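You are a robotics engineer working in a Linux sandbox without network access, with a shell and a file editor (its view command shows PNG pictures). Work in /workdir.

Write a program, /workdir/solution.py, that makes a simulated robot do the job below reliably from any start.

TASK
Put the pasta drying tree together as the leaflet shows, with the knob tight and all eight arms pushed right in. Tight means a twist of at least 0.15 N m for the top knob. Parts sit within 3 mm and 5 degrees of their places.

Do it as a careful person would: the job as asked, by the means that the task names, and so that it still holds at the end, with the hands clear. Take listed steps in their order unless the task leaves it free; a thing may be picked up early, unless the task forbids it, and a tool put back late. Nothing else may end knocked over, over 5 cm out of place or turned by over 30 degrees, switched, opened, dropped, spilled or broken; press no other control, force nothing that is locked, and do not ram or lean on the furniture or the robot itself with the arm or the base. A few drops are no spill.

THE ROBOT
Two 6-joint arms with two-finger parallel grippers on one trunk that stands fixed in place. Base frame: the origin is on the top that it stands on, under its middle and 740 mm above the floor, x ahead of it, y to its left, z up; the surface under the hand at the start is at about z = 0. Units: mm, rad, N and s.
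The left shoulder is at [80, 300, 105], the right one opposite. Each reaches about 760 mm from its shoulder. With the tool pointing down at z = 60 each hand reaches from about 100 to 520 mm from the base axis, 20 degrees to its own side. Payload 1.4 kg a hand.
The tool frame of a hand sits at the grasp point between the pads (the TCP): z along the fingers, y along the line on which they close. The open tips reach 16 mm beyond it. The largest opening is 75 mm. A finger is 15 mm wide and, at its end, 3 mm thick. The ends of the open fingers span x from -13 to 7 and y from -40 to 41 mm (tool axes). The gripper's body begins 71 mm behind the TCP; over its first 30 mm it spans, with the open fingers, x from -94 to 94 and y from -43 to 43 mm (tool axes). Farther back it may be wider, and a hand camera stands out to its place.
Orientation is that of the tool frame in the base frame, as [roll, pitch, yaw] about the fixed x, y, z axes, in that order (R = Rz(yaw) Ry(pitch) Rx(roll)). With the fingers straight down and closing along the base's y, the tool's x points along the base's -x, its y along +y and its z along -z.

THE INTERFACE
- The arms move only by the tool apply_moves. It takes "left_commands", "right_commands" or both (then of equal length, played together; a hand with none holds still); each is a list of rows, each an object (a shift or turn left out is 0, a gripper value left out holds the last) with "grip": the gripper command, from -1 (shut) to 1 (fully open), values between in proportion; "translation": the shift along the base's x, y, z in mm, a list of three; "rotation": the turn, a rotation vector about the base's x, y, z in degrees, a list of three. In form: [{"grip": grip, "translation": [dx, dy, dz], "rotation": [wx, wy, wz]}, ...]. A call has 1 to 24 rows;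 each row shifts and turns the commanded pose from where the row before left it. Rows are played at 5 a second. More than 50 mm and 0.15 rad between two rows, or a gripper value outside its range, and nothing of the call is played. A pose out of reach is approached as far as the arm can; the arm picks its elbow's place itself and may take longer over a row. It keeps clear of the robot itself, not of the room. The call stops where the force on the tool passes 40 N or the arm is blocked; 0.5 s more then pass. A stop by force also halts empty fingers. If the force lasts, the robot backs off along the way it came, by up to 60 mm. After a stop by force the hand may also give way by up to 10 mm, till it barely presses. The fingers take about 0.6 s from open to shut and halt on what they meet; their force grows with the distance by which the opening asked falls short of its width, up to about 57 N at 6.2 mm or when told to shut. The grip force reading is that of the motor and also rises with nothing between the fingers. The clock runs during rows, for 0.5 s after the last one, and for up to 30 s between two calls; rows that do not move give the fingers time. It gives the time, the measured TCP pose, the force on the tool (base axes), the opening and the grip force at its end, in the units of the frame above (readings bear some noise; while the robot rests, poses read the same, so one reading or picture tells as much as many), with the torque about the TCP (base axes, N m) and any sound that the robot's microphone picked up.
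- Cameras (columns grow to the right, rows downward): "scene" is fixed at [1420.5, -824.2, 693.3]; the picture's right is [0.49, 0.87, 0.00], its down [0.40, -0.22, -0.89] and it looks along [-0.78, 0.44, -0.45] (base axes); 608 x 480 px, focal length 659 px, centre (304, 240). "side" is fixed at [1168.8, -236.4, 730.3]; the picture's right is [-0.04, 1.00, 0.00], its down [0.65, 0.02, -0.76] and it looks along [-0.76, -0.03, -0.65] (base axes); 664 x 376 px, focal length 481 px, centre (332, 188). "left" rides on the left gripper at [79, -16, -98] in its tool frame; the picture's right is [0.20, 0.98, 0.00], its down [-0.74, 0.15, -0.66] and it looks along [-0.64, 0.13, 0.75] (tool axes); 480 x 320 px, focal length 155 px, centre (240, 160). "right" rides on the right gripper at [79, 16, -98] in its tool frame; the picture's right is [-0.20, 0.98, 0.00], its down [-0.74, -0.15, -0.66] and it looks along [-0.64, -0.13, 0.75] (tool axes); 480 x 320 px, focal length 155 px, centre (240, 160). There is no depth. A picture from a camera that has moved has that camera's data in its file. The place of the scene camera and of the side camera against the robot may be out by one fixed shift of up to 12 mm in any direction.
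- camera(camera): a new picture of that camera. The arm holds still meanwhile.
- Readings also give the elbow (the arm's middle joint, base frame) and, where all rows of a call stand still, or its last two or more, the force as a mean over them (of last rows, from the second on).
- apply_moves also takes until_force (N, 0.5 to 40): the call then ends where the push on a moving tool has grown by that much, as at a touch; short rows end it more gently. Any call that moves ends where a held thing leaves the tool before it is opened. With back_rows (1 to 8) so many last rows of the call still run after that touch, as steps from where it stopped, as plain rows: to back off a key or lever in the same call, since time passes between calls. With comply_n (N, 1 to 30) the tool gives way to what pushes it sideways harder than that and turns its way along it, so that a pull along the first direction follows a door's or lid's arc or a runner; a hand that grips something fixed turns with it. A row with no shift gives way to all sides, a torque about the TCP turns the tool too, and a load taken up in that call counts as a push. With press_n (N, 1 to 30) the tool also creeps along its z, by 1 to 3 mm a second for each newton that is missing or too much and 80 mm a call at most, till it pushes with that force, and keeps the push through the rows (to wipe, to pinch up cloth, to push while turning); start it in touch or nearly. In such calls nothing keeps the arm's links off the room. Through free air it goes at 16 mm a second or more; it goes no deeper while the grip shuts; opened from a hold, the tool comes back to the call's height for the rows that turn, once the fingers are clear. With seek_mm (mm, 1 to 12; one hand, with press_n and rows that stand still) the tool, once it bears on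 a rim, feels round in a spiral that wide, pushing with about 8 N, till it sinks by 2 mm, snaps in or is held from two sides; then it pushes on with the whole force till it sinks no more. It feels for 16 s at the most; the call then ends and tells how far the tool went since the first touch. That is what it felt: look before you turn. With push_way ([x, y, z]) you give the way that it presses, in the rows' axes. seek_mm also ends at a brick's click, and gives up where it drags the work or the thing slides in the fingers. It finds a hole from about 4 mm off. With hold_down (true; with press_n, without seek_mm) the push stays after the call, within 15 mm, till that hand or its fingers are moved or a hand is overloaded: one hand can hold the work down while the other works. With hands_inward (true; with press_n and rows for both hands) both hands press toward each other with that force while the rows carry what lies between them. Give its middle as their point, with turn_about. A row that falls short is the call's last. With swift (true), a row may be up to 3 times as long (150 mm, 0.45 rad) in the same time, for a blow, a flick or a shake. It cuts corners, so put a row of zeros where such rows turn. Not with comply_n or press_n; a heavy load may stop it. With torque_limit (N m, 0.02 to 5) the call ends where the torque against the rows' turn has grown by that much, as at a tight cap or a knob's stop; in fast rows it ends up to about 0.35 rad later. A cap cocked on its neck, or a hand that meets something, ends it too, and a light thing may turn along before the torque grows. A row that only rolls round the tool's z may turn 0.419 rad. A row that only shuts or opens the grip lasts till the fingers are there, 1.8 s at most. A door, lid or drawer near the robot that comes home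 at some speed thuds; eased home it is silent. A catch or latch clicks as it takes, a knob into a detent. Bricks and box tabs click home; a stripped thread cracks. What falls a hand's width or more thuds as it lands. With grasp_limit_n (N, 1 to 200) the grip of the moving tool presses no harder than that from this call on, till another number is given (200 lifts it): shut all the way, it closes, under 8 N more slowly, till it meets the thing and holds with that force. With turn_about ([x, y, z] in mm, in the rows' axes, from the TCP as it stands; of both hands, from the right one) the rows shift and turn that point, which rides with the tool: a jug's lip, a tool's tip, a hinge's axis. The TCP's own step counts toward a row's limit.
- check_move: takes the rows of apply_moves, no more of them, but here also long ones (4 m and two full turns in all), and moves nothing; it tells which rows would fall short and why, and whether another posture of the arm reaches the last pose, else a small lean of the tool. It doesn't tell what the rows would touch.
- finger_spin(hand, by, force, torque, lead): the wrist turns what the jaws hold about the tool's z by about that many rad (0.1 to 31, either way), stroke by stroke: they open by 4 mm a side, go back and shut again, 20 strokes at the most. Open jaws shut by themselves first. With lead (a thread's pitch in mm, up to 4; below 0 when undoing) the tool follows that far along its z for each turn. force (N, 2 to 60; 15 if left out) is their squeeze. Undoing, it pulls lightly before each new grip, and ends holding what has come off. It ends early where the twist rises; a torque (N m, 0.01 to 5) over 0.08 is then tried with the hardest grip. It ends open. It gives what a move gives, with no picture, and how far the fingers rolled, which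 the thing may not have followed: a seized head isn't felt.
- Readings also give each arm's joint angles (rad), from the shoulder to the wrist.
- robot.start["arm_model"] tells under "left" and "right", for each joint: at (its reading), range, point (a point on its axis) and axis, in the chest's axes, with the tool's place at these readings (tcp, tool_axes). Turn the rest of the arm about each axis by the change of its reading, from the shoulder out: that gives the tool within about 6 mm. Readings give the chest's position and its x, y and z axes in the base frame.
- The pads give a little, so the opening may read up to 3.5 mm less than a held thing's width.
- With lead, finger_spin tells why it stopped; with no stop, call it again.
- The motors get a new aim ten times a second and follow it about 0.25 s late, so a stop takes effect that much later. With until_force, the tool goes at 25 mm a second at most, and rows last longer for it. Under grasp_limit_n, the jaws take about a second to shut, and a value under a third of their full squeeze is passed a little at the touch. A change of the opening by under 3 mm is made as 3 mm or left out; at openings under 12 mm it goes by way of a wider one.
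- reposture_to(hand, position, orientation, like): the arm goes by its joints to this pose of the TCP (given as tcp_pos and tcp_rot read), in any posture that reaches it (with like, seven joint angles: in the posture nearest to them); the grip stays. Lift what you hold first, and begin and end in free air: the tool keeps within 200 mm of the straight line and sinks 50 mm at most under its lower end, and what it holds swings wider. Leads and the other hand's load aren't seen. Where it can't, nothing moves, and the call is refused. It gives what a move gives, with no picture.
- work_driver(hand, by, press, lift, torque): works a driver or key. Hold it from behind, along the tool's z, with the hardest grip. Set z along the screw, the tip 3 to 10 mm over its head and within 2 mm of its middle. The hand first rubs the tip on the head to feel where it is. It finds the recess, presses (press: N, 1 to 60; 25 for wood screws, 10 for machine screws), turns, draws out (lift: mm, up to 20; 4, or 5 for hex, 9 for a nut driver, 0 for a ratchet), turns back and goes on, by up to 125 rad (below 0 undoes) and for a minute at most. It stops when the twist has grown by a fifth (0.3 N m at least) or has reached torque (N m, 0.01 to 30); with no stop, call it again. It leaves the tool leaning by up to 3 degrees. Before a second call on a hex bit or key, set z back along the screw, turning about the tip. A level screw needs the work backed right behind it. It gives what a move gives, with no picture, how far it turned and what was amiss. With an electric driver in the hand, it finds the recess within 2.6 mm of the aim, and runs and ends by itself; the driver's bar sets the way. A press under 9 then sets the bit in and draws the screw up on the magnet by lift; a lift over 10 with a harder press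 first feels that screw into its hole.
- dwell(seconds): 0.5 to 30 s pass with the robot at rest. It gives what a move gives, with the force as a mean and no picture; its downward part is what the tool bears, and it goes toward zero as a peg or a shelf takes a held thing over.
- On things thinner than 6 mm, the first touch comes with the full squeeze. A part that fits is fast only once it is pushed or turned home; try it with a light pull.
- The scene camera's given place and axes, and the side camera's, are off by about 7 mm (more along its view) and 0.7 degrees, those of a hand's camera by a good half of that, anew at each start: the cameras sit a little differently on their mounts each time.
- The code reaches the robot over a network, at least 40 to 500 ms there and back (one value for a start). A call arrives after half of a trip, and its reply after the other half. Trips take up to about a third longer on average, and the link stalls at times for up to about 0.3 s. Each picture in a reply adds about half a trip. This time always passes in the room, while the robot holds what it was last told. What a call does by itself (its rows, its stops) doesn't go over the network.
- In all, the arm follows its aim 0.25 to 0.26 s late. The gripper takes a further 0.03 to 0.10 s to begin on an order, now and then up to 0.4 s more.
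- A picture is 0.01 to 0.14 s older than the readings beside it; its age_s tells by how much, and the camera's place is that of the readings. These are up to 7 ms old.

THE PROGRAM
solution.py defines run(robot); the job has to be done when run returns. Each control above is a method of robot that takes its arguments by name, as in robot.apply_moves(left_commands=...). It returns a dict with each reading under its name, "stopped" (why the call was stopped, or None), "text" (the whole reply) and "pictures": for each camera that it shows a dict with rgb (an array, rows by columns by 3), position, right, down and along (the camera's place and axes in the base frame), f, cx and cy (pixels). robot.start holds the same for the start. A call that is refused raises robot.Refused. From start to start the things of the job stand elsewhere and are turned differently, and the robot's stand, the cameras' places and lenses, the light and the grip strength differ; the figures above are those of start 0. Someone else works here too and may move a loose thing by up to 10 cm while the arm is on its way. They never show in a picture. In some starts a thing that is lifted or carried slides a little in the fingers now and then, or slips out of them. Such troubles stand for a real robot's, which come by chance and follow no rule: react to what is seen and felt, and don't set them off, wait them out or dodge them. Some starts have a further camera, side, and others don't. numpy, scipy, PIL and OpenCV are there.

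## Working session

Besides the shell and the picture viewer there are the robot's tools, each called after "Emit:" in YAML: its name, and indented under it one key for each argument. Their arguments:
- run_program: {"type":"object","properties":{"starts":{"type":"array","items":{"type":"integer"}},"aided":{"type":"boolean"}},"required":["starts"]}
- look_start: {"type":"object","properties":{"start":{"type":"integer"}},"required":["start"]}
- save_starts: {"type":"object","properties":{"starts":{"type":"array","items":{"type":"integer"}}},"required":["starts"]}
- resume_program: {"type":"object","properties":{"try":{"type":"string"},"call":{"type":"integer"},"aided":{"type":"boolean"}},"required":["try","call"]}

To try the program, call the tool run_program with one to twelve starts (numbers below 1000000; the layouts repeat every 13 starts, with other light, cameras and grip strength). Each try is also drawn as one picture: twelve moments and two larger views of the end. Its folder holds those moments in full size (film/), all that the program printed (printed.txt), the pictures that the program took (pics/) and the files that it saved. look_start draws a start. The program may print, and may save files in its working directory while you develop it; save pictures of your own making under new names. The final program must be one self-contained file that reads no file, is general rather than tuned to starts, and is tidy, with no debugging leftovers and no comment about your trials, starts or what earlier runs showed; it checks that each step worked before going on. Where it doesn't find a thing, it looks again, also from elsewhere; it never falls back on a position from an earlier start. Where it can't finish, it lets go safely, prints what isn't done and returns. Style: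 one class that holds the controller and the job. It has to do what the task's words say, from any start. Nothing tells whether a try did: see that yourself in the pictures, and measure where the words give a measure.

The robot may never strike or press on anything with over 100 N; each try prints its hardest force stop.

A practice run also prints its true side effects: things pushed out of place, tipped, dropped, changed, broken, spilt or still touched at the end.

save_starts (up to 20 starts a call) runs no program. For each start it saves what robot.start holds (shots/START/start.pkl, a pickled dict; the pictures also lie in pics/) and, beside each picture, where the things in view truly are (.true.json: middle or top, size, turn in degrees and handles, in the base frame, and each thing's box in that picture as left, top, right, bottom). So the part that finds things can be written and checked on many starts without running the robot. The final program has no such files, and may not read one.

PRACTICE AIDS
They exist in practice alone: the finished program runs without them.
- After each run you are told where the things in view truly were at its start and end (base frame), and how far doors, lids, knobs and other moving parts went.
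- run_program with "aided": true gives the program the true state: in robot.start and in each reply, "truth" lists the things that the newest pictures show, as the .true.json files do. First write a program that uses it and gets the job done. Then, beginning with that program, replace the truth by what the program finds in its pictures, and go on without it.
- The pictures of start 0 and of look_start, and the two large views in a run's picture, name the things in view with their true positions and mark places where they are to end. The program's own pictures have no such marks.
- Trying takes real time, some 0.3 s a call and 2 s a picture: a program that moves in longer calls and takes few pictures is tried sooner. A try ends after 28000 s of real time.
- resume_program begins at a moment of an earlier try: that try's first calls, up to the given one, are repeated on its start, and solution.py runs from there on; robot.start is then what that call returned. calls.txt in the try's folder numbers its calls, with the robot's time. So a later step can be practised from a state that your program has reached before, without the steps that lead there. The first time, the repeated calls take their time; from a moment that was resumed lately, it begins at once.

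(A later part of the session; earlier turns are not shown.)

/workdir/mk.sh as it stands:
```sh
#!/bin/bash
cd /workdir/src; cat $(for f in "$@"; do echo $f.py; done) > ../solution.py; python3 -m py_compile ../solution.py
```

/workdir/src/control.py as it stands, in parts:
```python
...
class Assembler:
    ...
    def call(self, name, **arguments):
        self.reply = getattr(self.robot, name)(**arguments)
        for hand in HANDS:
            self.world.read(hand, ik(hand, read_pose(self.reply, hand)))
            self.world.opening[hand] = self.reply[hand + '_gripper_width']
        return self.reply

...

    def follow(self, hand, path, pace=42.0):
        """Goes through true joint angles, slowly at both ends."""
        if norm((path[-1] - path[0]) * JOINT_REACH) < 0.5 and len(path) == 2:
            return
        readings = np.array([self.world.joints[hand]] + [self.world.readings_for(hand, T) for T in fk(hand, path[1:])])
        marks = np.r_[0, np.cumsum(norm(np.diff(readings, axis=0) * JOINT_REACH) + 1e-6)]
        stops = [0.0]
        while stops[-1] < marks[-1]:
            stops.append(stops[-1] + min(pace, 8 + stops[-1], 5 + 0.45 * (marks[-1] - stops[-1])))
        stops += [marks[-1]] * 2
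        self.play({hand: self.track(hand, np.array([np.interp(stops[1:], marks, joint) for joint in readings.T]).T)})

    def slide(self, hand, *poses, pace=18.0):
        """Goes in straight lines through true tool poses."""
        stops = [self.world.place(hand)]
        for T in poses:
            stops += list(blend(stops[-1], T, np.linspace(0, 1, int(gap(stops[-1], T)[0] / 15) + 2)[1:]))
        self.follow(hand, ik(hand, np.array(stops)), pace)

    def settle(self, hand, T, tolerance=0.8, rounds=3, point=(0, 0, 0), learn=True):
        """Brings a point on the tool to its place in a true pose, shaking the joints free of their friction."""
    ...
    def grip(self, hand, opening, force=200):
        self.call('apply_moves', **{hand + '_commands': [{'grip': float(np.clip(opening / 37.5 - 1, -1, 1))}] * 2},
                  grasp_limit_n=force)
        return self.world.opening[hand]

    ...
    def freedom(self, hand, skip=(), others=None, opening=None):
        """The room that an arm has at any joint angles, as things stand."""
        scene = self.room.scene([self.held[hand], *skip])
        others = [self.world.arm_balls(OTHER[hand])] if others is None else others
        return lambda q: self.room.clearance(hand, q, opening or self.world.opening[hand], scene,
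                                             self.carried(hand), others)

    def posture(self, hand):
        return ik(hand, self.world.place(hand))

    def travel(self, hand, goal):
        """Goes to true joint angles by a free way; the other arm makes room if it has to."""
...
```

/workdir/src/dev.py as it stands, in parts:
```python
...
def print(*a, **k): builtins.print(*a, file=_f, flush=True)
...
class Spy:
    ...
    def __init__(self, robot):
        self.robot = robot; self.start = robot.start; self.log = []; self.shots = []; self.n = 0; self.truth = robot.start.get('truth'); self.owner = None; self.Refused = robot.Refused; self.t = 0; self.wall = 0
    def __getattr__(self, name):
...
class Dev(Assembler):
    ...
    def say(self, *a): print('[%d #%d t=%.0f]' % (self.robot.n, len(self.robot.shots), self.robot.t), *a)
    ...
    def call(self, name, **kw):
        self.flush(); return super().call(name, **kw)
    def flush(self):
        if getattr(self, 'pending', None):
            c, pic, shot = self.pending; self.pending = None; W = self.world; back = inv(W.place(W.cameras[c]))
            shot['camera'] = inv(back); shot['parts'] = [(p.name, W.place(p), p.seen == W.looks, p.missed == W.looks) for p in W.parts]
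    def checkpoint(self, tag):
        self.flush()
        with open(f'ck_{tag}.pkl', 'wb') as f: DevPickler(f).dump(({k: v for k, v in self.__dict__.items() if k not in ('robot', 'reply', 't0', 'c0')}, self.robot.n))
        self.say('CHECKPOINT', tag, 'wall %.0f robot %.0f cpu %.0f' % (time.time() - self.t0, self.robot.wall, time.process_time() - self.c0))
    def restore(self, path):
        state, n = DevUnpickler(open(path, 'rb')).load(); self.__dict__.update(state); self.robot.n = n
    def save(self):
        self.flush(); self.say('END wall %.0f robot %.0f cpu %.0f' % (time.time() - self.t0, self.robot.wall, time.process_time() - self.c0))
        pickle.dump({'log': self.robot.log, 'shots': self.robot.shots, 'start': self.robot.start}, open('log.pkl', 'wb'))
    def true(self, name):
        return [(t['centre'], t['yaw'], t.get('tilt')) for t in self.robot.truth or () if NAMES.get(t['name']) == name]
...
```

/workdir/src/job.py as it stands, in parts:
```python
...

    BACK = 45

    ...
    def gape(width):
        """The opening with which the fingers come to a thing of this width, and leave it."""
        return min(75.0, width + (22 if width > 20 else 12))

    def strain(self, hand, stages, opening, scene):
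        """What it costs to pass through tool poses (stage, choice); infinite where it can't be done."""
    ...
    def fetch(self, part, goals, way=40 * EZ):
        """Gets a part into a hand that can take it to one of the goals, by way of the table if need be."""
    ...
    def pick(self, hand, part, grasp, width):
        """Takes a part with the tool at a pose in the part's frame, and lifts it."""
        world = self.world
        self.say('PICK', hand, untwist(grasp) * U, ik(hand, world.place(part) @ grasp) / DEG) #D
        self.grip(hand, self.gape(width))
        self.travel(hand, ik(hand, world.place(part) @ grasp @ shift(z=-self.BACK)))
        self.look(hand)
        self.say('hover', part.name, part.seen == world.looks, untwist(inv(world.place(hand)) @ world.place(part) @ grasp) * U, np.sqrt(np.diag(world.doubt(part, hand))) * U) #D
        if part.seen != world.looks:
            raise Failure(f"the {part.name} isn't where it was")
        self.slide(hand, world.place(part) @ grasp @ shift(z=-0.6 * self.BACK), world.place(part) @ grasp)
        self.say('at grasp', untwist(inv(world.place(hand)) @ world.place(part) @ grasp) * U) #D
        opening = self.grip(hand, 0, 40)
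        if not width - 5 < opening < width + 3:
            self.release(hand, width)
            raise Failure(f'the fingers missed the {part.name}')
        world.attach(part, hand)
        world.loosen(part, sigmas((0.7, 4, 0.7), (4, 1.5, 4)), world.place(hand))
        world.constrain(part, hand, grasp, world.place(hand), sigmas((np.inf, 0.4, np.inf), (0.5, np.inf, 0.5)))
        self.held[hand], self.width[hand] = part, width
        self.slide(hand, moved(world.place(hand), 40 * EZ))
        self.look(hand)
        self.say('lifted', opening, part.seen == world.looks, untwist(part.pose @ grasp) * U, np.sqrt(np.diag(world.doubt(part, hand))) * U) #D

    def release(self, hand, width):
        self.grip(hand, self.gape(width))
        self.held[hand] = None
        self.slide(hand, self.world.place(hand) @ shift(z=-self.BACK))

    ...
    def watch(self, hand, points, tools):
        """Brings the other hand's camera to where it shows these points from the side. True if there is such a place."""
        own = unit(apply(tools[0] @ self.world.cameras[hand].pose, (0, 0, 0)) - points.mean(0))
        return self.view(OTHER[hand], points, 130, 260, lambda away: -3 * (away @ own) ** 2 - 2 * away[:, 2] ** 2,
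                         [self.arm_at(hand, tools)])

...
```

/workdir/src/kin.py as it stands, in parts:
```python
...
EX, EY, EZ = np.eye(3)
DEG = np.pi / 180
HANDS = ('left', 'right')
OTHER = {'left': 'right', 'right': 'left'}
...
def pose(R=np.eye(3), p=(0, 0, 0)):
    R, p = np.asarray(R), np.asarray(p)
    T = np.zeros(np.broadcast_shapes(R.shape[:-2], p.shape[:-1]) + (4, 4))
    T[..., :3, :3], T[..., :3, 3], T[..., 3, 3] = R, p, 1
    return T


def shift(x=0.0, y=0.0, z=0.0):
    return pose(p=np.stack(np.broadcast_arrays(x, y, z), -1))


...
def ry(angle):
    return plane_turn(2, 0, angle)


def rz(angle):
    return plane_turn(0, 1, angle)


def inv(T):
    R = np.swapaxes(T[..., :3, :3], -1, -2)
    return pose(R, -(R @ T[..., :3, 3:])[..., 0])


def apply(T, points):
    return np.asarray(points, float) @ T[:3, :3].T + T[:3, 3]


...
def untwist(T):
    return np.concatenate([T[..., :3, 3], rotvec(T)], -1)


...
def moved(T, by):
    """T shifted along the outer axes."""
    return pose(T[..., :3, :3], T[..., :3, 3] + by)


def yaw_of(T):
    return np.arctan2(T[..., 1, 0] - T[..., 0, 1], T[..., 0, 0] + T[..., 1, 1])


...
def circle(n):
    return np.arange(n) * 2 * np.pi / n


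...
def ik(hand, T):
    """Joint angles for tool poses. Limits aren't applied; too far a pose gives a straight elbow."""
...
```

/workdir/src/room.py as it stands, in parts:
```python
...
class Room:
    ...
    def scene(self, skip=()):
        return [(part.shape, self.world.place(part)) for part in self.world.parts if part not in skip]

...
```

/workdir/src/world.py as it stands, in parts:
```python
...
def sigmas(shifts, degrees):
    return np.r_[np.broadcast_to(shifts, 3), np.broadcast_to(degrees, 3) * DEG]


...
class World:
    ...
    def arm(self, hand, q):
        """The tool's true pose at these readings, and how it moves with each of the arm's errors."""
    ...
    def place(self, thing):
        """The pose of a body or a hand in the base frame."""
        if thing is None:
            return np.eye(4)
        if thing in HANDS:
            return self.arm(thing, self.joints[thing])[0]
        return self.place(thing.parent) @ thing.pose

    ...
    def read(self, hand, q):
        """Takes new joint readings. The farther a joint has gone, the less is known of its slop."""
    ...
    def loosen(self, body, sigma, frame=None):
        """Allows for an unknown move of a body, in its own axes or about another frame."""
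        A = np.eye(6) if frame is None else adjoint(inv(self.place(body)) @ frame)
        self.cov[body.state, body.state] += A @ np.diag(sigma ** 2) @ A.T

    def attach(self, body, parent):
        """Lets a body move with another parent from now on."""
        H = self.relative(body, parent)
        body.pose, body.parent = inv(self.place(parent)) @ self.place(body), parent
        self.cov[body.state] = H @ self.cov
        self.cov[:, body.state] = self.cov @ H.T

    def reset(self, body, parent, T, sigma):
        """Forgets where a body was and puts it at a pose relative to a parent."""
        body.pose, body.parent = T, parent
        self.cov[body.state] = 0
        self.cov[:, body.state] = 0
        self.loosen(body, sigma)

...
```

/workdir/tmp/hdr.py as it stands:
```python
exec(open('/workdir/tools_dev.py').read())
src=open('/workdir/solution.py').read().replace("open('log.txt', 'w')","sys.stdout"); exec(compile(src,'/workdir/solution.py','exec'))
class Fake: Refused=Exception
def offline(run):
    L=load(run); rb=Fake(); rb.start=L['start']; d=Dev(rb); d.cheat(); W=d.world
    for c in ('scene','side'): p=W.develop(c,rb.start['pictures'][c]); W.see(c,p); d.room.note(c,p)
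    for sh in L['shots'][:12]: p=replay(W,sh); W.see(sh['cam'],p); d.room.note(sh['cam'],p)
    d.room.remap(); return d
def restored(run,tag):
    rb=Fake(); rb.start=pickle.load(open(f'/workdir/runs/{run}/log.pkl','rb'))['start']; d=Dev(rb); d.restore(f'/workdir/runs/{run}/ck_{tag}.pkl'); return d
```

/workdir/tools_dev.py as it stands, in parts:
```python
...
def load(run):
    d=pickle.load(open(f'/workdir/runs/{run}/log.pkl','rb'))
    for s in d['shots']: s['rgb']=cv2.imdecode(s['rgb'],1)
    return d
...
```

```bash
cd /workdir && cut -c1-190 runs/012_start4/log.txt | sed 's/  */ /g'
```

```text
[24 #10 t=60] [('lower foot', 14, -1), ('upper foot', 14, -1), ('post', 11, -1), ('pale hub', 12, -1), ('dowel', 5, 11), ('dowel', 6, 11), ('dowel', 10, 11), ('dowel', 11, -1), ('dark hub', 
[24 #10 t=60] CHECKPOINT survey wall 48 robot 44 cpu 4
[24 #10 t=60] site 0.0 300 -100 14.999999999999998
[24 #10 t=60] FETCH lower foot direct 4.0 right detour inf None
[24 #10 t=60] PICK right [-36. 0. 24. 0. 180.01 0. ] [ 29.51 -2.99 131.19 51.81 -0.08 0.9 ]
[28 #11 t=73] hover lower foot True [ 1.06 1.04 42.72 -0.28 -0.53 -0.23] [0.65 0.42 0.79 0.14 0.17 0.27]
[29 #11 t=76] at grasp [ 1.19 -1.15 0.4 0.25 0.11 0.26]
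[32 #12 t=80] lifted 39.8 True [ 0.14 -0.29 -0.31 0.08 -0.39 0.05] [0.66 0.34 0.82 0.37 0.3 0.27]
[35 #13 t=86] put [ 2.31 0.44 0.71 -0.01 -0.64 0.05]
[38 #14 t=90] after put True [ 1.03 -0.16 0.04 -0.05 -0.04 -0.09]
[38 #14 t=90] FETCH upper foot direct 4.1 right detour inf None
[38 #14 t=90] PICK right [ -36. 0. 24. -180.01 0. 0. ] [47.9 27.14 94.05 58.72 -0.06 37.16]
[41 #15 t=95] hover upper foot True [ 0.11 1.42 46.84 -0.33 0.22 0.1 ] [0.62 0.4 0.77 0.13 0.16 0.24]
[42 #15 t=98] at grasp [ 0.13 -1.19 -0.89 0.22 0.32 0.04]
[45 #16 t=102] lifted 39.8 True [-0.04 -0.22 -2.13 -0.12 0.18 -0.18] [0.64 0.32 0.79 0.3 0.39 0.27]
[47 #17 t=107] look right [True, True] [-0.15 -0.78 36.84 -0.51 0.66 0.19] [0.39 0.27 0.4 0.26 0.31 0.21]
[52 #18 t=126] look right [True, True] [ 0.42 0.26 34.23 0.04 0.1 0.3 ] [0.36 0.24 0.37 0.22 0.27 0.19]
[52 #18 t=126] CHECKPOINT upper_foot wall 112 robot 104 cpu 7
[53 #18 t=128] near [ 0.12 0.61 30.75 0.03 -0.13 0.16]
[54 #18 t=133] tried (0, 0) [ 0.13 -1.61 25.39 0.15 -0.13 -0.15] [1.2, -0.1, -2.1]
[55 #18 t=136] down [ 0.73 1.17 4.52 0.55 -0.92 0.1 ] [0.4, -0.2, 1.1]
[56 #18 t=141] home [-0.31 -0.12 0.36 0.39 -0.64 -0.01] [-2.2, -3.7, -2.0]
[59 #19 t=145] look right [True, True] [ 0.26 -0.22 -0.08 0.45 0.42 0.09] [0.33 0.27 0.38 0.38 0.25 0.22]
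[59 #19 t=145] CHECKPOINT done_upper_foot wall 132 robot 124 cpu 8
[59 #19 t=145] FETCH post direct 5.3 right detour inf None
[59 #19 t=145] PICK right [ -0. -6.55 84.59 -94.16 -94.16 -49.02] [-54.88 0.29 132.02 21.3 -23.81 -39.18]
[63 #20 t=154] hover post True [-0.21 0.79 47.19 -0.24 -0.07 -0.54] [0.4 0.66 0.67 0.13 0.21 0.16]
[64 #20 t=157] at grasp [ 5.9 1.25 3.67 -0.78 0.34 0.26]
[67 #21 t=161] lifted 27.6 True [ 4.25 -0.12 2.86 -0.15 0.06 0.29] [0.38 0.67 1.04 0.21 0.22 0.22]
[72 #22 t=178] look right [True, True] [ 1.79 2.16 42.39 0.79 -1.23 0.52] [0.41 0.48 1.03 0.29 0.39 0.23]
[73 #23 t=178] look left [True, True] [ 2.53 2.24 41.81 0.53 -0.77 0.41] [0.31 0.3 0.27 0.2 0.23 0.18]
[78 #24 t=197] look right [True, True] [-0.56 -0.75 32.75 -0.35 0.06 0.04] [0.29 0.33 0.4 0.19 0.23 0.17]
[79 #25 t=197] look left [True, True] [-0.37 -0.83 32.49 -0.4 0.17 -0.01] [0.26 0.25 0.23 0.16 0.18 0.15]
[79 #25 t=197] CHECKPOINT post wall 184 robot 175 cpu 9
[80 #25 t=200] near [-0.57 -0.46 31.85 -0.11 0.11 0.04]
[81 #25 t=205] tried (0, 0) [ 0.26 -1.02 24.95 0.01 0.23 0.17] [-1.8, 0.3, -1.1]
[82 #25 t=208] down [-1.37 -0.94 0.14 0.02 0.22 0.28] [0.7, -1.9, 3.1]
[83 #25 t=213] home [-2.12 -0.69 0.39 -0.15 0.4 0.1 ] [-0.4, -0.6, -0.3]
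[86 #26 t=217] look right [True, True] [-0.34 0.27 0.03 -0.04 -0.08 -0.28] [0.31 0.37 0.48 0.24 0.24 0.29]
[87 #27 t=217] look left [True, True] [ 0.22 0.36 0.19 -0.01 -0.05 -0.46] [0.26 0.28 0.25 0.19 0.18 0.21]
[87 #27 t=217] CHECKPOINT done_post wall 208 robot 199 cpu 10
[87 #27 t=217] FETCH pale hub direct 10.2 right detour inf None
[87 #27 t=217] PICK right [ 8.34 0. 18.66 0. 135.01 0. ] [ 7.21 -25.45 153.11 50.7 45.03 87.67]
[92 #28 t=229] hover pale hub True [-5.56 0.06 46.18 -0.09 -1.29 -0.08] [0.44 0.31 0.39 0.18 0.11 0.23]
[93 #28 t=233] at grasp [-2.03 -2.11 -0.44 0.15 -0.85 -0.24]
[96 #29 t=237] lifted 57.5 True [-2.85 -0.24 -0.86 0.06 -0.65 0.04] [0.51 0.28 0.37 0.26 0.24 0.38]
[101 #30 t=252] look right [True, True] [ 0.4 1.59 103.89 0.48 -0.2 0.44] [0.99 0.7 0.44 0.24 0.26 0.43]
[102 #31 t=252] look left [True, True] [ 0.51 1.3 104.04 0.58 -0.18 0.58] [0.61 0.62 0.26 0.2 0.21 0.29]
[111 #32 t=272] look right [True, True] [-0.94 0.14 87.73 -0.04 0.02 0.23] [0.67 0.55 0.43 0.19 0.2 0.31]
[112 #33 t=272] look left [True, True] [-0.87 0.09 87.98 0.03 0.03 0.24] [0.49 0.5 0.27 0.17 0.17 0.25]
[112 #33 t=272] CHECKPOINT pale_hub wall 271 robot 260 cpu 11
[114 #33 t=275] near [ 1.66 0.33 82.84 -0.08 0.08 -0.09]
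[116 #33 t=281] tried (0, 0) [ 0.82 1.2 77.04 -0.22 0.23 -0.24] [0.6, 1.1, 1.0]
[120 #33 t=290] down [ 1.35 1. 2.13 0.2 -0.28 0.09] [1.5, 2.7, 4.1]
[122 #33 t=295] home [ 1.39 0.26 1.83 0.09 -0.78 -0.08] [-1.0, -1.9, -1.4]
[126 #34 t=300] look right [True, True] [ 0.16 0.04 0.46 -0.03 -0.35 0.02] [0.43 0.34 0.3 0.31 0.28 0.42]
[127 #35 t=300] look left [True, True] [ 0.31 0.03 0.22 -0.09 -0.1 0.09] [0.31 0.31 0.23 0.2 0.2 0.25]
[127 #35 t=300] CHECKPOINT done_pale_hub wall 309 robot 298 cpu 12
[127 #35 t=300] FETCH collar direct 6.2 right detour inf None
[127 #35 t=300] PICK right [ -1.59 5.92 20.14 82.47 107.48 -38.46] [ 81.63 5.29 137.63 -12.64 -6.45 -5.35]
[131 #36 t=308] hover collar True [ 2.2 -0.85 45.31 0.34 0.46 -0.1 ] [0.29 0.58 0.35 0.13 0.17 1.51]
[132 #36 t=311] at grasp [ 0.41 -1.31 0.52 -0.25 0.28 0.2 ]
[135 #37 t=315] lifted 33.7 True [ 0.62 -0.19 -0.09 0.07 -0.41 -0.05] [0.31 0.71 0.44 1.12 0.49 0.49]
[140 #38 t=325] look right [True, True] [-0.15 -2.33 81.45 -0.22 -0.89 -0.34] [0.46 0.76 0.41 0.99 0.44 0.54]
[141 #39 t=325] look left [True, True] [ 2.04 -1.5 81.07 -0.46 -0.42 -0.33] [0.44 0.5 0.26 0.61 0.39 0.54]
[150 #40 t=346] look right [True, True] [-1.12 -0.58 59.32 -0.29 0.02 0.1 ] [0.38 0.56 0.28 0.6 0.36 0.54]
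[151 #41 t=346] look left [True, True] [-1.4 -0.6 59.52 -0.27 -0.2 0.13] [0.37 0.41 0.22 0.45 0.34 0.53]
[151 #41 t=346] CHECKPOINT collar wall 358 robot 345 cpu 14
[153 #41 t=348] near [ 0.52 -0.79 56.03 0.32 0.35 -0.03]
[155 #41 t=354] tried (0, 0) [ 0.44 -0.38 50.85 -0.05 0.18 -0.22] [0.2, 0.4, -1.6]
[157 #41 t=360] down [ 1.02 0.76 2.13 0.25 -0.44 0.02] [0.4, 1.1, 3.3]
[158 #41 t=365] home [ 1.22 0.73 2.03 0.47 -0.72 -0.01] [0.9, 0.9, 2.0]
[161 #42 t=369] look right [True, True] [ 0.19 -0.45 0.6 0.28 -0.28 -0. ] [0.31 0.45 0.29 0.52 0.46 0.7 ]
[162 #43 t=369] look left [True, True] [ 0.16 -0.44 0.78 -0.06 -0.22 0. ] [0.29 0.3 0.23 0.27 0.28 0.7 ]
[162 #43 t=369] CHECKPOINT done_collar wall 388 robot 375 cpu 14
[162 #43 t=369] FETCH dark hub direct inf left detour 5.3 ((np.float64(5.2504592867142055), 'right'), array([ 277.76, -357.47, 29. ]))
[162 #43 t=369] PICK right [-18.59 0. 19.55 0. 145.01 0. ] [-70.84 38.06 79.14 55.03 34.24 76.38]
[167 #44 t=399] hover dark hub True [ 4.62 -4.5 50.18 1.04 0.22 -1.37] [0.55 0.29 0.4 0.16 0.15 0.29]
[168 #44 t=401] at grasp [ 5.34 -1.69 5.67 0.76 0.1 -1.01]
[171 #45 t=405] lifted 57.5 True [ 2.35 -0.14 4.45 0.32 0.43 -0.38] [0.57 0.3 0.39 0.28 0.26 0.4 ]
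[175 #46 t=416] put [ 1.28 1.98 0.38 -0.1 -0.32 0.59]
[178 #47 t=420] after put True [0.08 3.16 0.61 0.11 0.02 0.01]
[178 #47 t=420] FETCH dark hub direct 0.0 right detour inf None
[178 #47 t=420] PICK right [ 0. 0. 13. 0. 125.01 0. ] [-46.69 -5.28 146.68 38.87 -35.02 89.51]
[181 #48 t=425] hover dark hub True [-0.51 -3.59 45.09 0.37 0.03 -0.36] [0.49 0.28 0.35 0.3 0.13 0.18]
[182 #48 t=428] at grasp [-2.04 -2.94 -0.13 0.17 0.23 0.08]
[185 #49 t=432] lifted 57.5 True [-2.29 0.18 -0.27 0.05 0.8 0.23] [0.57 0.26 0.54 0.24 0.98 0.4 ]
[189 #50 t=446] look right [True, False] [-1.28 0.11 46.88 -0.2 0.37 0.13] [0.56 0.39 0.48 0.22 0.87 0.4 ]
[190 #51 t=446] look left [True, True] [-0.94 0.29 47.33 0.35 -0.28 0.06] [0.36 0.34 0.23 0.19 0.29 0.28]
[195 #52 t=465] look right [True, True] [-0.98 0.5 30.43 -0.12 0.17 0.26] [0.41 0.31 0.24 0.18 0.3 0.29]
[196 #53 t=465] look left [True, True] [-0.74 0.56 30.55 0.05 -0.06 0.11] [0.32 0.29 0.19 0.16 0.2 0.23]
[196 #53 t=465] CHECKPOINT dark_hub wall 502 robot 471 cpu 31
[197 #53 t=468] near [-0.82 -1.29 27.76 -0.04 0.28 -0.45]
[198 #53 t=473] tried (0, 0) [-1.04 -0.13 18.89 -0.15 0.41 0.08] [1.1, -0.1, -1.6]
[199 #53 t=476] down [ 1.26 1.31 2.2 0.32 -0.46 -0.13] [2.8, -0.8, 4.7]
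[200 #53 t=482] home [ 0.57 0.2 1.82 0.29 -0.73 0.01] [-0.2, 0.6, 0.8]
[203 #54 t=485] look right [True, True] [ 0.04 0.1 0.42 -0.21 0.27 0.1 ] [0.43 0.34 0.3 0.35 0.44 0.58]
[204 #55 t=485] look left [True, True] [0.06 0.17 0.69 0.15 0.06 0.18] [0.27 0.27 0.22 0.28 0.23 0.25]
[204 #55 t=485] CHECKPOINT done_dark_hub wall 532 robot 501 cpu 32
[204 #55 t=485] END wall 532 robot 501 cpu 32
```

View /workdir/runs/012_start4/film.png

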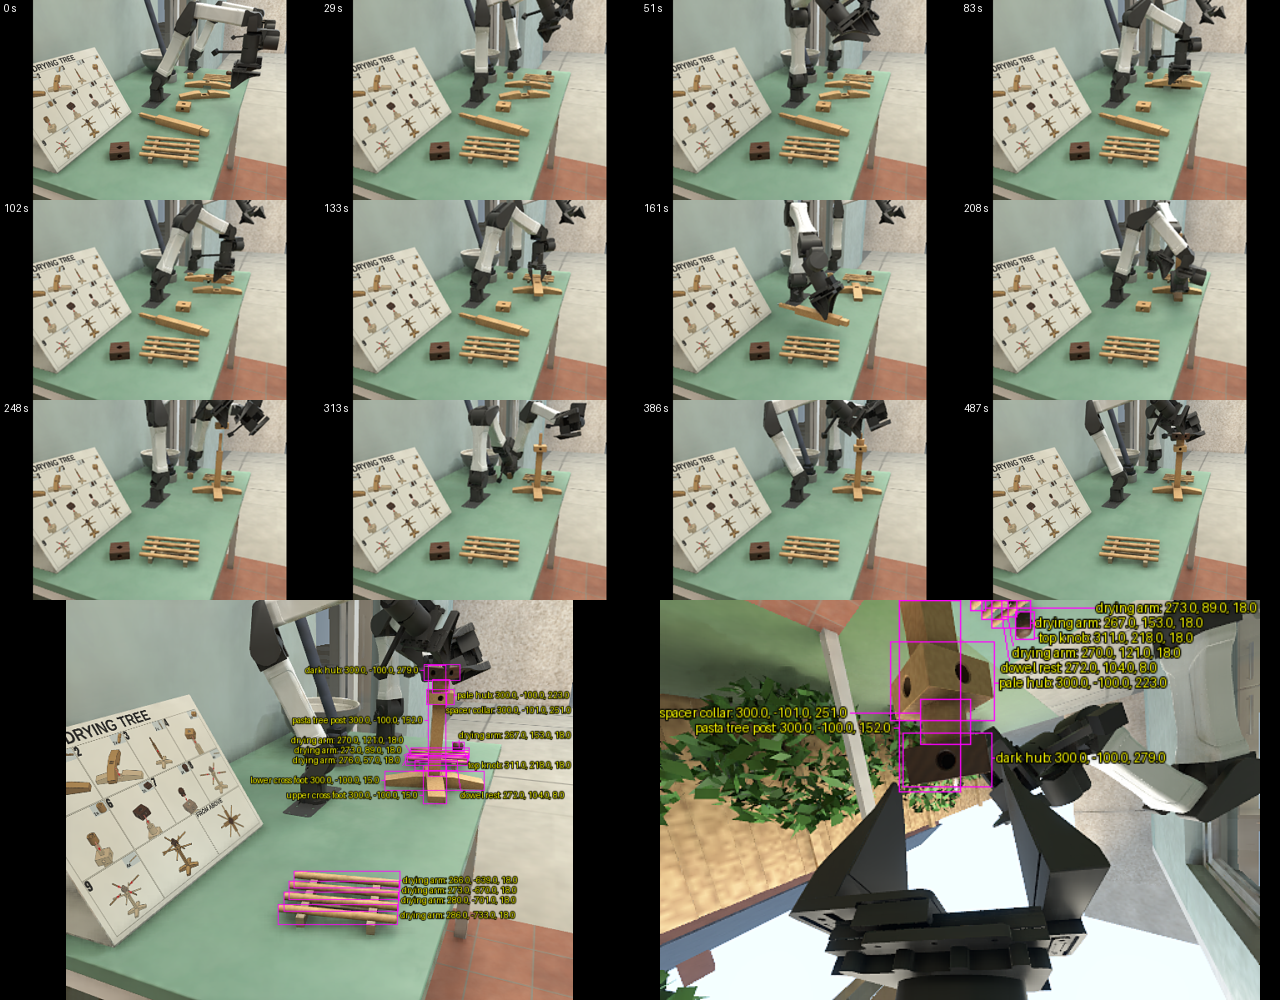

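```bash
cd /workdir
python3 - <<'E'
s=open('/workdir/src/dev.py').read()
s=s.replace("""        self.flush(); return super().call(name, **kw)
""","""        self.flush(); return super().call(name, **kw)
    def play(self, commands, **kw):
        q0 = dict(self.world.joints); super().play(commands, **kw)
        for h, c in commands.items(): self.robot.plays.append((h, q0[h], c, self.world.joints[h], self.held[h] and self.held[h].name, self.robot.n))
""")
s=s.replace("self.shots = [];","self.shots = []; self.plays = [];").replace("'shots': self.robot.shots,","'shots': self.robot.shots, 'plays': self.robot.plays,")
open('/workdir/src/dev.py','w').write(s)
s=open('/workdir/src/control.py').read()
s=s.replace("def follow(self, hand, path, pace=42.0):","def follow(self, hand, path, pace=42.0, push=None):")
s=s.replace("for joint in readings.T]).T)})","for joint in readings.T]).T, push)})")
s=s.replace("def slide(self, hand, *poses, pace=18.0):","def slide(self, hand, *poses, pace=18.0, push=None):").replace("self.follow(hand, ik(hand, np.array(stops)), pace)","self.follow(hand, ik(hand, np.array(stops)), pace, push)")
open('/workdir/src/control.py','w').write(s)
E
cat > src/knob.py <<'E'

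    # ------------------------------------------------------------ the knob

    def arc(self, hand, axis, grasps, skip, opening):
        """The grasp that can go farthest round an upright axis, and its tool poses in clockwise order."""
        tools = axis @ rz(-circle(72))[:, None] @ grasps
        flat = tools.reshape(-1, 4, 4)
        good = self.strain(hand, np.array([flat, moved(flat, 16 * EZ)]), opening, self.room.scene(skip)) < 4
        runs = np.zeros((144, len(grasps)), int)
        for i, row in enumerate(np.tile(good.reshape(72, -1), (2, 1))):
            runs[i] = (runs[i - 1] + 1) * row
        end, best = np.unravel_index(runs.argmax(), runs.shape)
        return tools[np.arange(end - min(runs.max(), 30) + 1, end + 1) % 72, best]
E
cat > src/x2.py <<'E'

def run(robot):
    d = Dev(robot)
    try:
        d.restore('/workdir/runs/012_start4/ck_done_dark_hub.pkl'); W = d.world
        knob, post = d.part['knob'], d.part['post']
        hand = d.fetch(knob, W.place(post) @ shift(z=296), 16 * EZ)
        def tools(h): return d.arc(hand, W.place(post) @ shift(z=290 + h), inv(knob.pose)[None], [knob], 56)
        T = tools(6); d.say('arc', len(T), ik(hand, T[0]) / DEG, ik(hand, T[-1]) / DEG)
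        seat = inv(W.place(post)) @ moved(T[0], -6 * EZ) @ knob.pose
        def tool(h, a=0): return W.place(post) @ rz(-a) @ moved(seat, h * EZ) @ inv(knob.pose)
        def state(): return untwist(inv(W.place(post)) @ W.place(knob) @ inv(seat) @ shift(z=290)) * U - [0, 0, 290, 0, 0, 0]
        def look():
            for c in cams: d.look(c); d.say(' look', c, knob.seen == W.looks, state(), d.true('knob'))
        d.travel(hand, ik(hand, tool(25)))
        pts = apply(W.place(post), [(0, 0, 296), (0, 0, 305), (0, 0, 320)])
        cams = [hand] + [OTHER[hand]] * d.watch(hand, pts, T[::3]); look()
        d.slide(hand, tool(15)); d.settle(hand, tool(15)); look(); d.checkpoint('knob_hover')
        d.slide(hand, tool(11)); d.settle(hand, tool(2), rounds=1, learn=False); d.say('pressed', state(), d.reply[hand + '_ft_force']); look()
        d.slide(hand, *[tool(2, a) for a in np.arange(1, len(T)) * 5 * DEG]); d.say('turned', state(), d.reply[hand + '_ft_force'], d.reply[hand + '_moment']); look()
        W.attach(knob, post); d.release(hand, 34); look(); d.checkpoint('knob_on')
        print(d.robot.truth)
    except Exception:
        print(traceback.format_exc())
    finally:
        d.save()
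E
./mk.sh kin shapes picture world room control job knob dev x2
```

```text
(no output)
```

Emit:
resume_program:
  try: "012_start4"
  call: 204
  aided: true

```text
start 4: the program ran to its end; ended at 500 s after 4 calls; force stops 0; side effects: tree hub2 is still touched; picture: runs/013_start4/film.png
truly, at the start (base frame, mm): lower cross foot middle [258.0, -188.0, 15.0], turned 29.0 degrees; upper cross foot middle [237.0, -33.0, 15.0], turned -169.0 degrees; pasta tree post middle [213.0, -524.0, 14.0], turned 80.0 degrees; pale hub middle [210.0, -359.0, 13.0], turned -81.0 degrees; drying arm middle [286.0, -733.0, 18.0], turned 102.0 degrees; drying arm middle [280.0, -701.0, 18.0], turned 102.0 degrees; drying arm middle [273.0, -670.0, 18.0], turned 102.0 degrees; drying arm middle [266.0, -639.0, 18.0], turned 102.0 degrees; dark hub middle [138.0, -751.0, 13.0], turned -150.0 degrees; drying arm middle [276.0, 57.0, 18.0], turned 95.0 degrees; drying arm middle [273.0, 89.0, 18.0], turned 95.0 degrees; drying arm middle [270.0, 121.0, 18.0], turned 95.0 degrees; drying arm middle [267.0, 153.0, 18.0], turned 95.0 degrees; spacer collar middle [104.0, 97.0, 15.0], turned 165.0 degrees; top knob middle [311.0, 218.0, 18.0], turned 149.0 degrees; dowel rest middle [272.0, 104.0, 8.0], turned -175.0 degrees
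truly, at the end (base frame, mm): lower cross foot middle [333.0, -8.0, 70.0], turned 35.0 degrees; upper cross foot middle [333.0, -7.0, 70.0], turned -43.0 degrees; pasta tree post middle [339.0, 84.0, 178.0], turned 33.0 degrees; pale hub middle [342.0, 131.0, 231.0], turned 33.0 degrees; drying arm middle [286.0, -733.0, 18.0], turned 102.0 degrees; drying arm middle [280.0, -701.0, 18.0], turned 102.0 degrees; drying arm middle [273.0, -670.0, 18.0], turned 102.0 degrees; drying arm middle [266.0, -639.0, 18.0], turned 102.0 degrees; dark hub middle [344.0, 167.0, 274.0], turned 82.0 degrees; drying arm middle [269.0, 82.0, 21.0], turned 99.0 degrees; drying arm middle [271.0, 105.0, 18.0], turned 90.0 degrees; drying arm middle [272.0, 137.0, 18.0], turned 89.0 degrees; drying arm middle [272.0, 169.0, 18.0], turned 89.0 degrees; spacer collar middle [344.0, 149.0, 252.0], turned 149.0 degrees; dowel rest middle [271.0, 121.0, 8.0], turned 179.0 degrees
```

```bash
cd /workdir && cut -c1-250 runs/013_start4/log.txt | sed 's/  */ /g' | grep -v '^ *\(File\|~\|self\|\^\)'; cat > tmp/a.py <<'E'
exec(open('/workdir/tmp/hdr.py').read())
d=restored('012_start4','done_dark_hub'); W=d.world
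for h in HANDS: print(h,d.posture(h)/DEG,W.place(h)[:3,3],d.freedom(h)(d.posture(h)[None]))
L=load('013_start4')
for h,q0,c,q1,held,n in L['plays']:
    print(h,n,len(c),q0/DEG,c[-1]/DEG); print(d.freedom(h)(np.array([ik(h,W.arm(h,q)[0]) for q in c])).round())
E
./py tmp/a.py
```

```text
[204 #0 t=0] FETCH knob direct 1.8 right detour inf None
[204 #0 t=0] PICK right [ 2.17 2.17 24.57 136.94 56.72 -63.86] [72.87 52.67 59.52 36.17 40.98 46.79]
 | 208 apply_moves stopped in row 15 (right hand): the held thing left the tool; the commanded pose is now the measured one ['stopped in row 15 (right hand): the held thing left the tool; the commanded pose is now the measured one']
Traceback (most recent call last):
<run_path>.Failure: a move was cut short (stopped in row 15 (right hand): the held thing left the tool; the commanded pose is now the measured one)

[208 #0 t=500] END wall 26 robot 25 cpu 1
left [-36.65  -6.19 138.04 -63.44  28.28 -77.89] [314.06 -34.49 313.69] [24.93]
right [ 22.04 -25.    96.37  59.04 -30.84 -23.63] [ 281.38 -134.73  302.31] [7.66]
left 207 25 [-36.19  -4.92 137.57 -63.92  28.47 -78.63] [  9.34 -11.33  63.92  73.12  -1.63   0.22]
[36. 45. 45. 45. 45. 45. 45. 45. 45. 45. 45. 45. 45. 45. 45. 45. 45. 45. 45. 44. 43. 43. 43. 43. 43.]
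```

View /workdir/runs/013_start4/film.png

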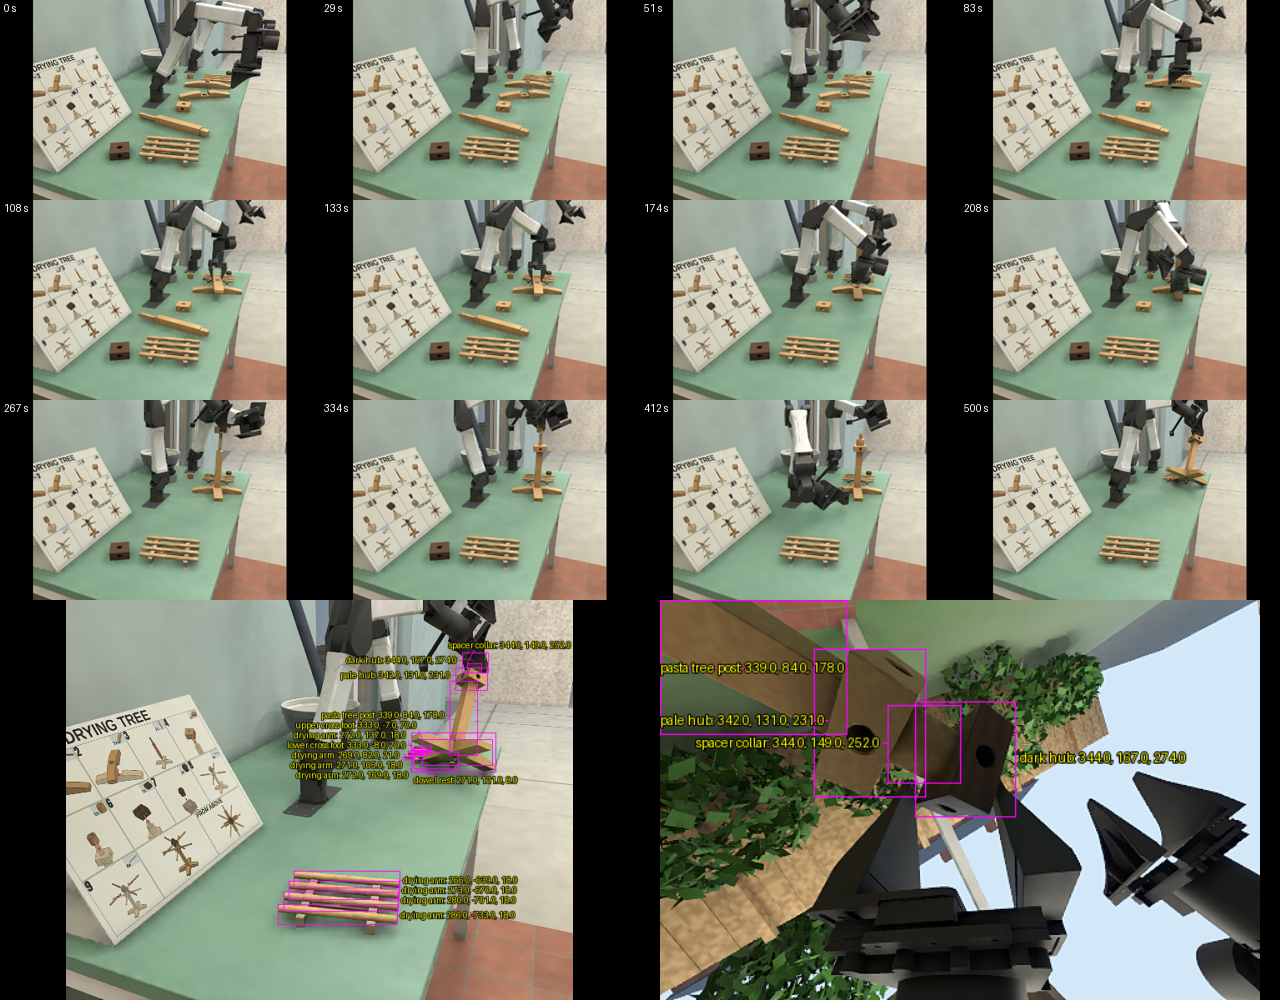

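```bash
cd /workdir && python3 - <<'E'
s=open('/workdir/src/job.py').read()
s=s.replace("BACK = 45","BACK = 58")
s=s.replace("""        self.grip(hand, self.gape(width))
        self.travel(hand, ik(hand, world.place(part) @ grasp @ shift(z=-self.BACK)))
""","""        self.travel(hand, ik(hand, world.place(part) @ grasp @ shift(z=-self.BACK)))
        self.grip(hand, self.gape(width))
""")
open('/workdir/src/job.py','w').write(s)
s=open('/workdir/src/x2.py').read()
s=s.replace("        knob, post =","        d.slide('right', W.place('right') @ shift(z=-15))\n        knob, post =")
open('/workdir/src/x2.py','w').write(s)
E
./mk.sh kin shapes picture world room control job knob dev x2
cat > lg <<'E'
#!/bin/bash
# lg run [from] : compact log
cut -c1-${W:-200} /workdir/runs/$1/log.txt | sed 's/  */ /g; s/np.float64//g' | grep -v '^ *\(File\|~\|self\|\^\|Traceback\)' | tail -n +${2:-1}
E
chmod +x lg
```

```text
(no output)
```

Emit:
resume_program:
  try: "012_start4"
  call: 204
  aided: true

```text
start 4: the program ran to its end; ended at 559 s after 32 calls; force stops 0; side effects: none; picture: runs/014_start4/film.png
truly, at the start (base frame, mm): lower cross foot middle [258.0, -188.0, 15.0], turned 29.0 degrees; upper cross foot middle [237.0, -33.0, 15.0], turned -169.0 degrees; pasta tree post middle [213.0, -524.0, 14.0], turned 80.0 degrees; pale hub middle [210.0, -359.0, 13.0], turned -81.0 degrees; drying arm middle [286.0, -733.0, 18.0], turned 102.0 degrees; drying arm middle [280.0, -701.0, 18.0], turned 102.0 degrees; drying arm middle [273.0, -670.0, 18.0], turned 102.0 degrees; drying arm middle [266.0, -639.0, 18.0], turned 102.0 degrees; dark hub middle [138.0, -751.0, 13.0], turned -150.0 degrees; drying arm middle [276.0, 57.0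, 18.0], turned 95.0 degrees; drying arm middle [273.0, 89.0, 18.0], turned 95.0 degrees; drying arm middle [270.0, 121.0, 18.0], turned 95.0 degrees; drying arm middle [267.0, 153.0, 18.0], turned 95.0 degrees; spacer collar middle [104.0, 97.0, 15.0], turned 165.0 degrees; top knob middle [311.0, 218.0, 18.0], turned 149.0 degrees; dowel rest middle [272.0, 104.0, 8.0], turned -175.0 degrees
truly, at the end (base frame, mm): lower cross foot middle [300.0, -100.0, 15.0], turned 15.0 degrees; upper cross foot middle [300.0, -100.0, 15.0], turned -75.0 degrees; pasta tree post middle [300.0, -100.0, 152.0], turned 14.0 degrees; pale hub middle [300.0, -100.0, 223.0], turned 14.0 degrees; drying arm middle [286.0, -733.0, 18.0], turned 102.0 degrees; drying arm middle [280.0, -701.0, 18.0], turned 102.0 degrees; drying arm middle [273.0, -670.0, 18.0], turned 102.0 degrees; drying arm middle [266.0, -639.0, 18.0], turned 102.0 degrees; dark hub middle [300.0, -100.0, 279.0], turned 59.0 degrees; drying arm middle [276.0, 57.0, 18.0], turned 95.0 degrees; drying arm middle [273.0, 89.0, 18.0], turned 95.0 degrees; drying arm middle [270.0, 121.0, 18.0], turned 95.0 degrees; drying arm middle [267.0, 153.0, 18.0], turned 95.0 degrees; spacer collar middle [300.0, -101.0, 251.0], turned 116.0 degrees; top knob middle [300.0, -100.0, 315.0], turned 146.0 degrees; dowel rest middle [272.0, 104.0, 8.0], turned -175.0 degrees
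```

```bash
cd /workdir && ./lg 014_start4; grep -o "{'name': 'top knob[^}]*}" runs/014_start4/log.txt
```

```text
[205 #0 t=488] FETCH knob direct 2.7 right detour inf None
[205 #0 t=488] PICK right [ 2.17 2.17 24.57 136.94 56.72 -63.86] [72.87 52.67 59.52 36.17 40.98 46.79]
[211 #1 t=504] hover knob True [ 6.9 -4.62 62.65 0.57 0.61 -0.41] [0.61 0.44 0.37 0.15 0.16 1.51]
[212 #1 t=506] at grasp [ 8. -0.35 3.88 0.25 0.4 -0.51]
[215 #2 t=511] lifted 32.6 True [ 8.09 -0.24 2.25 0.19 1.18 -0.21] [0.66 0.58 0.35 0.86 0.92 0.5 ]
[215 #2 t=511] arc 13 [ 26.96 -7.85 73.02 72.47 -32. -29.79] [52.43 -7.93 73.1 72.37 31.84 30.35]
[219 #3 t=523] look right True [-0.15 -0.48 24.74 0.12 -0.01 -0.16] [([302.0, -98.0, 332.0], -155.0, 1)]
[220 #4 t=523] look left True [ 1.14 0.65 24.55 1.1 -0.96 -0.14] [([302.0, -98.0, 332.0], -155.0, 1)]
[224 #5 t=537] look right True [-0.41 -1.56 14.52 -0.32 0.07 -0.09] [([301.0, -100.0, 322.0], -155.0, 1)]
[225 #6 t=537] look left True [-0.11 -1.3 14.32 -0.45 0.07 -0.07] [([301.0, -100.0, 322.0], -155.0, 1)]
[225 #6 t=537] CHECKPOINT knob_hover wall 52 robot 50 cpu 2
[227 #6 t=545] pressed [-0.17 2.97 7.78 1.19 -0.56 0.5 ] [-0.5, 0.2, -1.3]
[228 #7 t=545] look right True [-0.45 0.84 7.24 0.95 -0.49 0.27] [([299.0, -97.0, 316.0], -154.0, 1)]
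[229 #8 t=545] look left True [-0.55 0.78 7.21 0.85 -0.37 0.27] [([299.0, -97.0, 316.0], -154.0, 1)]
[230 #8 t=552] turned [ 1.54 1.94 7.99 0.93 -0.94 -59.27] [-0.6, -2.5, -3.3] [0.07, 0.01, 0.08]
[231 #9 t=552] look right True [ 0.31 1.01 7.22 0.57 -0.83 -59.14] [([302.0, -98.0, 315.0], 146.0, 1)]
[232 #10 t=552] look left True [ 0.23 1.04 7.21 0.46 -0.79 -59.13] [([302.0, -98.0, 315.0], 146.0, 1)]
[235 #11 t=558] look right True [ 0.16 1.03 7.17 0.41 -0.8 -59.12] [([300.0, -100.0, 315.0], 146.0, 0)]
[236 #12 t=558] look left True [ 0.05 0.98 7.14 0.36 -0.69 -59.16] [([300.0, -100.0, 315.0], 146.0, 0)]
[236 #12 t=558] CHECKPOINT knob_on wall 85 robot 83 cpu 3
[{'name': 'lower cross foot', 'centre': [300.0, -100.0, 15.0], 'size': [240.0, 40.0, 30.0], 'yaw': 15.0, 'tilt': 0, 'foot_top_z': [0.0, 30.0]}, {'name': 'upper cross foot', 'centre': [300.0, -100.0, 1
[236 #12 t=558] END wall 85 robot 83 cpu 3
{'name': 'top knob', 'centre': [300.0, -100.0, 315.0], 'size': [34.0, 34.0, 35.0], 'yaw': 146.0, 'tilt': 0, 'foot_top_z': [298.0, 333.0]}
```

```bash
cd /workdir && cat > src/x2.py <<'E'

def run(robot):
    d = Dev(robot)
    try:
        d.restore('/workdir/runs/014_start4/ck_knob_on.pkl'); W = d.world
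        knob, post = d.part['knob'], d.part['post']
        W.reset(knob, post, shift(z=296), sigmas(0.7, 0.7))
        grasps = shift(z=22) @ ry(np.pi - np.arange(50, 95, 10) * DEG)
        for h in HANDS:
            T = d.arc(h, W.place(knob), grasps, [knob], 56); d.say(h, len(T), T[0][2, 2], ik(h, T[0]) / DEG, ik(h, T[-1]) / DEG)
        hand = 'right'
        A = inv(W.place(knob)) @ d.arc(hand, W.place(knob), grasps, [knob], 56)
        d.travel(hand, ik(hand, W.place(knob) @ A[0] @ shift(z=-58)))
        d.slide(hand, W.place(knob) @ A[0]); d.settle(hand, W.place(knob) @ A[0], rounds=1)
        for i in range(22):
            d.grip(hand, 0, 20); a = untwist(inv(W.place(knob) @ A[0]) @ W.place(hand)) * U
            d.slide(hand, *(W.place(knob) @ A[1:]), pace=30); b = untwist(inv(W.place(knob) @ A[-1]) @ W.place(hand)) * U; m = d.reply[hand + '_moment']
            d.grip(hand, 56)
            W.loosen(knob, sigmas((0, 0, 0.5), 0)); W.loosen(d.part['lower foot'], sigmas((1, 1, 0), (0, 0, 2))); d.look('left')
            d.say(i, a, b, m, 'est z %.2f yaw %.1f' % (knob.pose[2, 3], yaw_of(W.place(post)) / DEG), knob.seen == W.looks, d.true('knob'), d.true('post'), d.true('lower foot'))
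            if abs(d.true('post')[0][1] - 15) > 8: break
            d.slide(hand, *(W.place(knob) @ A[-2::-1]), pace=40)
        d.slide(hand, W.place(hand) @ shift(z=-58)); d.checkpoint('screwed')
    except Exception:
        print(traceback.format_exc())
    finally:
        d.save()
E
./mk.sh kin shapes picture world room control job knob dev x2
```

```text
(no output)
```

Emit:
resume_program:
  try: "014_start4"
  call: 236
  aided: true

```text
start 4: the program ran to its end; ended at 956 s after 158 calls; force stops 0; side effects: none; picture: runs/015_start4/film.png
truly, at the start (base frame, mm): lower cross foot middle [258.0, -188.0, 15.0], turned 29.0 degrees; upper cross foot middle [237.0, -33.0, 15.0], turned -169.0 degrees; pasta tree post middle [213.0, -524.0, 14.0], turned 80.0 degrees; pale hub middle [210.0, -359.0, 13.0], turned -81.0 degrees; drying arm middle [286.0, -733.0, 18.0], turned 102.0 degrees; drying arm middle [280.0, -701.0, 18.0], turned 102.0 degrees; drying arm middle [273.0, -670.0, 18.0], turned 102.0 degrees; drying arm middle [266.0, -639.0, 18.0], turned 102.0 degrees; dark hub middle [138.0, -751.0, 13.0], turned -150.0 degrees; drying arm middle [276.0, 57.0, 18.0], turned 95.0 degrees; drying arm middle [273.0, 89.0, 18.0], turned 95.0 degrees; drying arm middle [270.0, 121.0, 18.0], turned 95.0 degrees; drying arm middle [267.0, 153.0, 18.0], turned 95.0 degrees; spacer collar middle [104.0, 97.0, 15.0], turned 165.0 degrees; top knob middle [311.0, 218.0, 18.0], turned 149.0 degrees; dowel rest middle [272.0, 104.0, 8.0], turned -175.0 degrees
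truly, at the end (base frame, mm): lower cross foot middle [300.0, -100.0, 15.0], turned 14.0 degrees; upper cross foot middle [300.0, -100.0, 15.0], turned -75.0 degrees; pasta tree post middle [300.0, -100.0, 152.0], turned 14.0 degrees; pale hub middle [300.0, -100.0, 223.0], turned 14.0 degrees; drying arm middle [286.0, -733.0, 18.0], turned 102.0 degrees; drying arm middle [280.0, -701.0, 18.0], turned 102.0 degrees; drying arm middle [273.0, -670.0, 18.0], turned 102.0 degrees; drying arm middle [266.0, -639.0, 18.0], turned 102.0 degrees; dark hub middle [300.0, -100.0, 279.0], turned 59.0 degrees; drying arm middle [276.0, 57.0, 18.0], turned 95.0 degrees; drying arm middle [273.0, 89.0, 18.0], turned 95.0 degrees; drying arm middle [270.0, 121.0, 18.0], turned 95.0 degrees; drying arm middle [267.0, 153.0, 18.0], turned 95.0 degrees; spacer collar middle [300.0, -101.0, 251.0], turned 116.0 degrees; top knob middle [300.0, -100.0, 310.0], turned -17.0 degrees; dowel rest middle [272.0, 104.0, 8.0], turned -175.0 degrees
```

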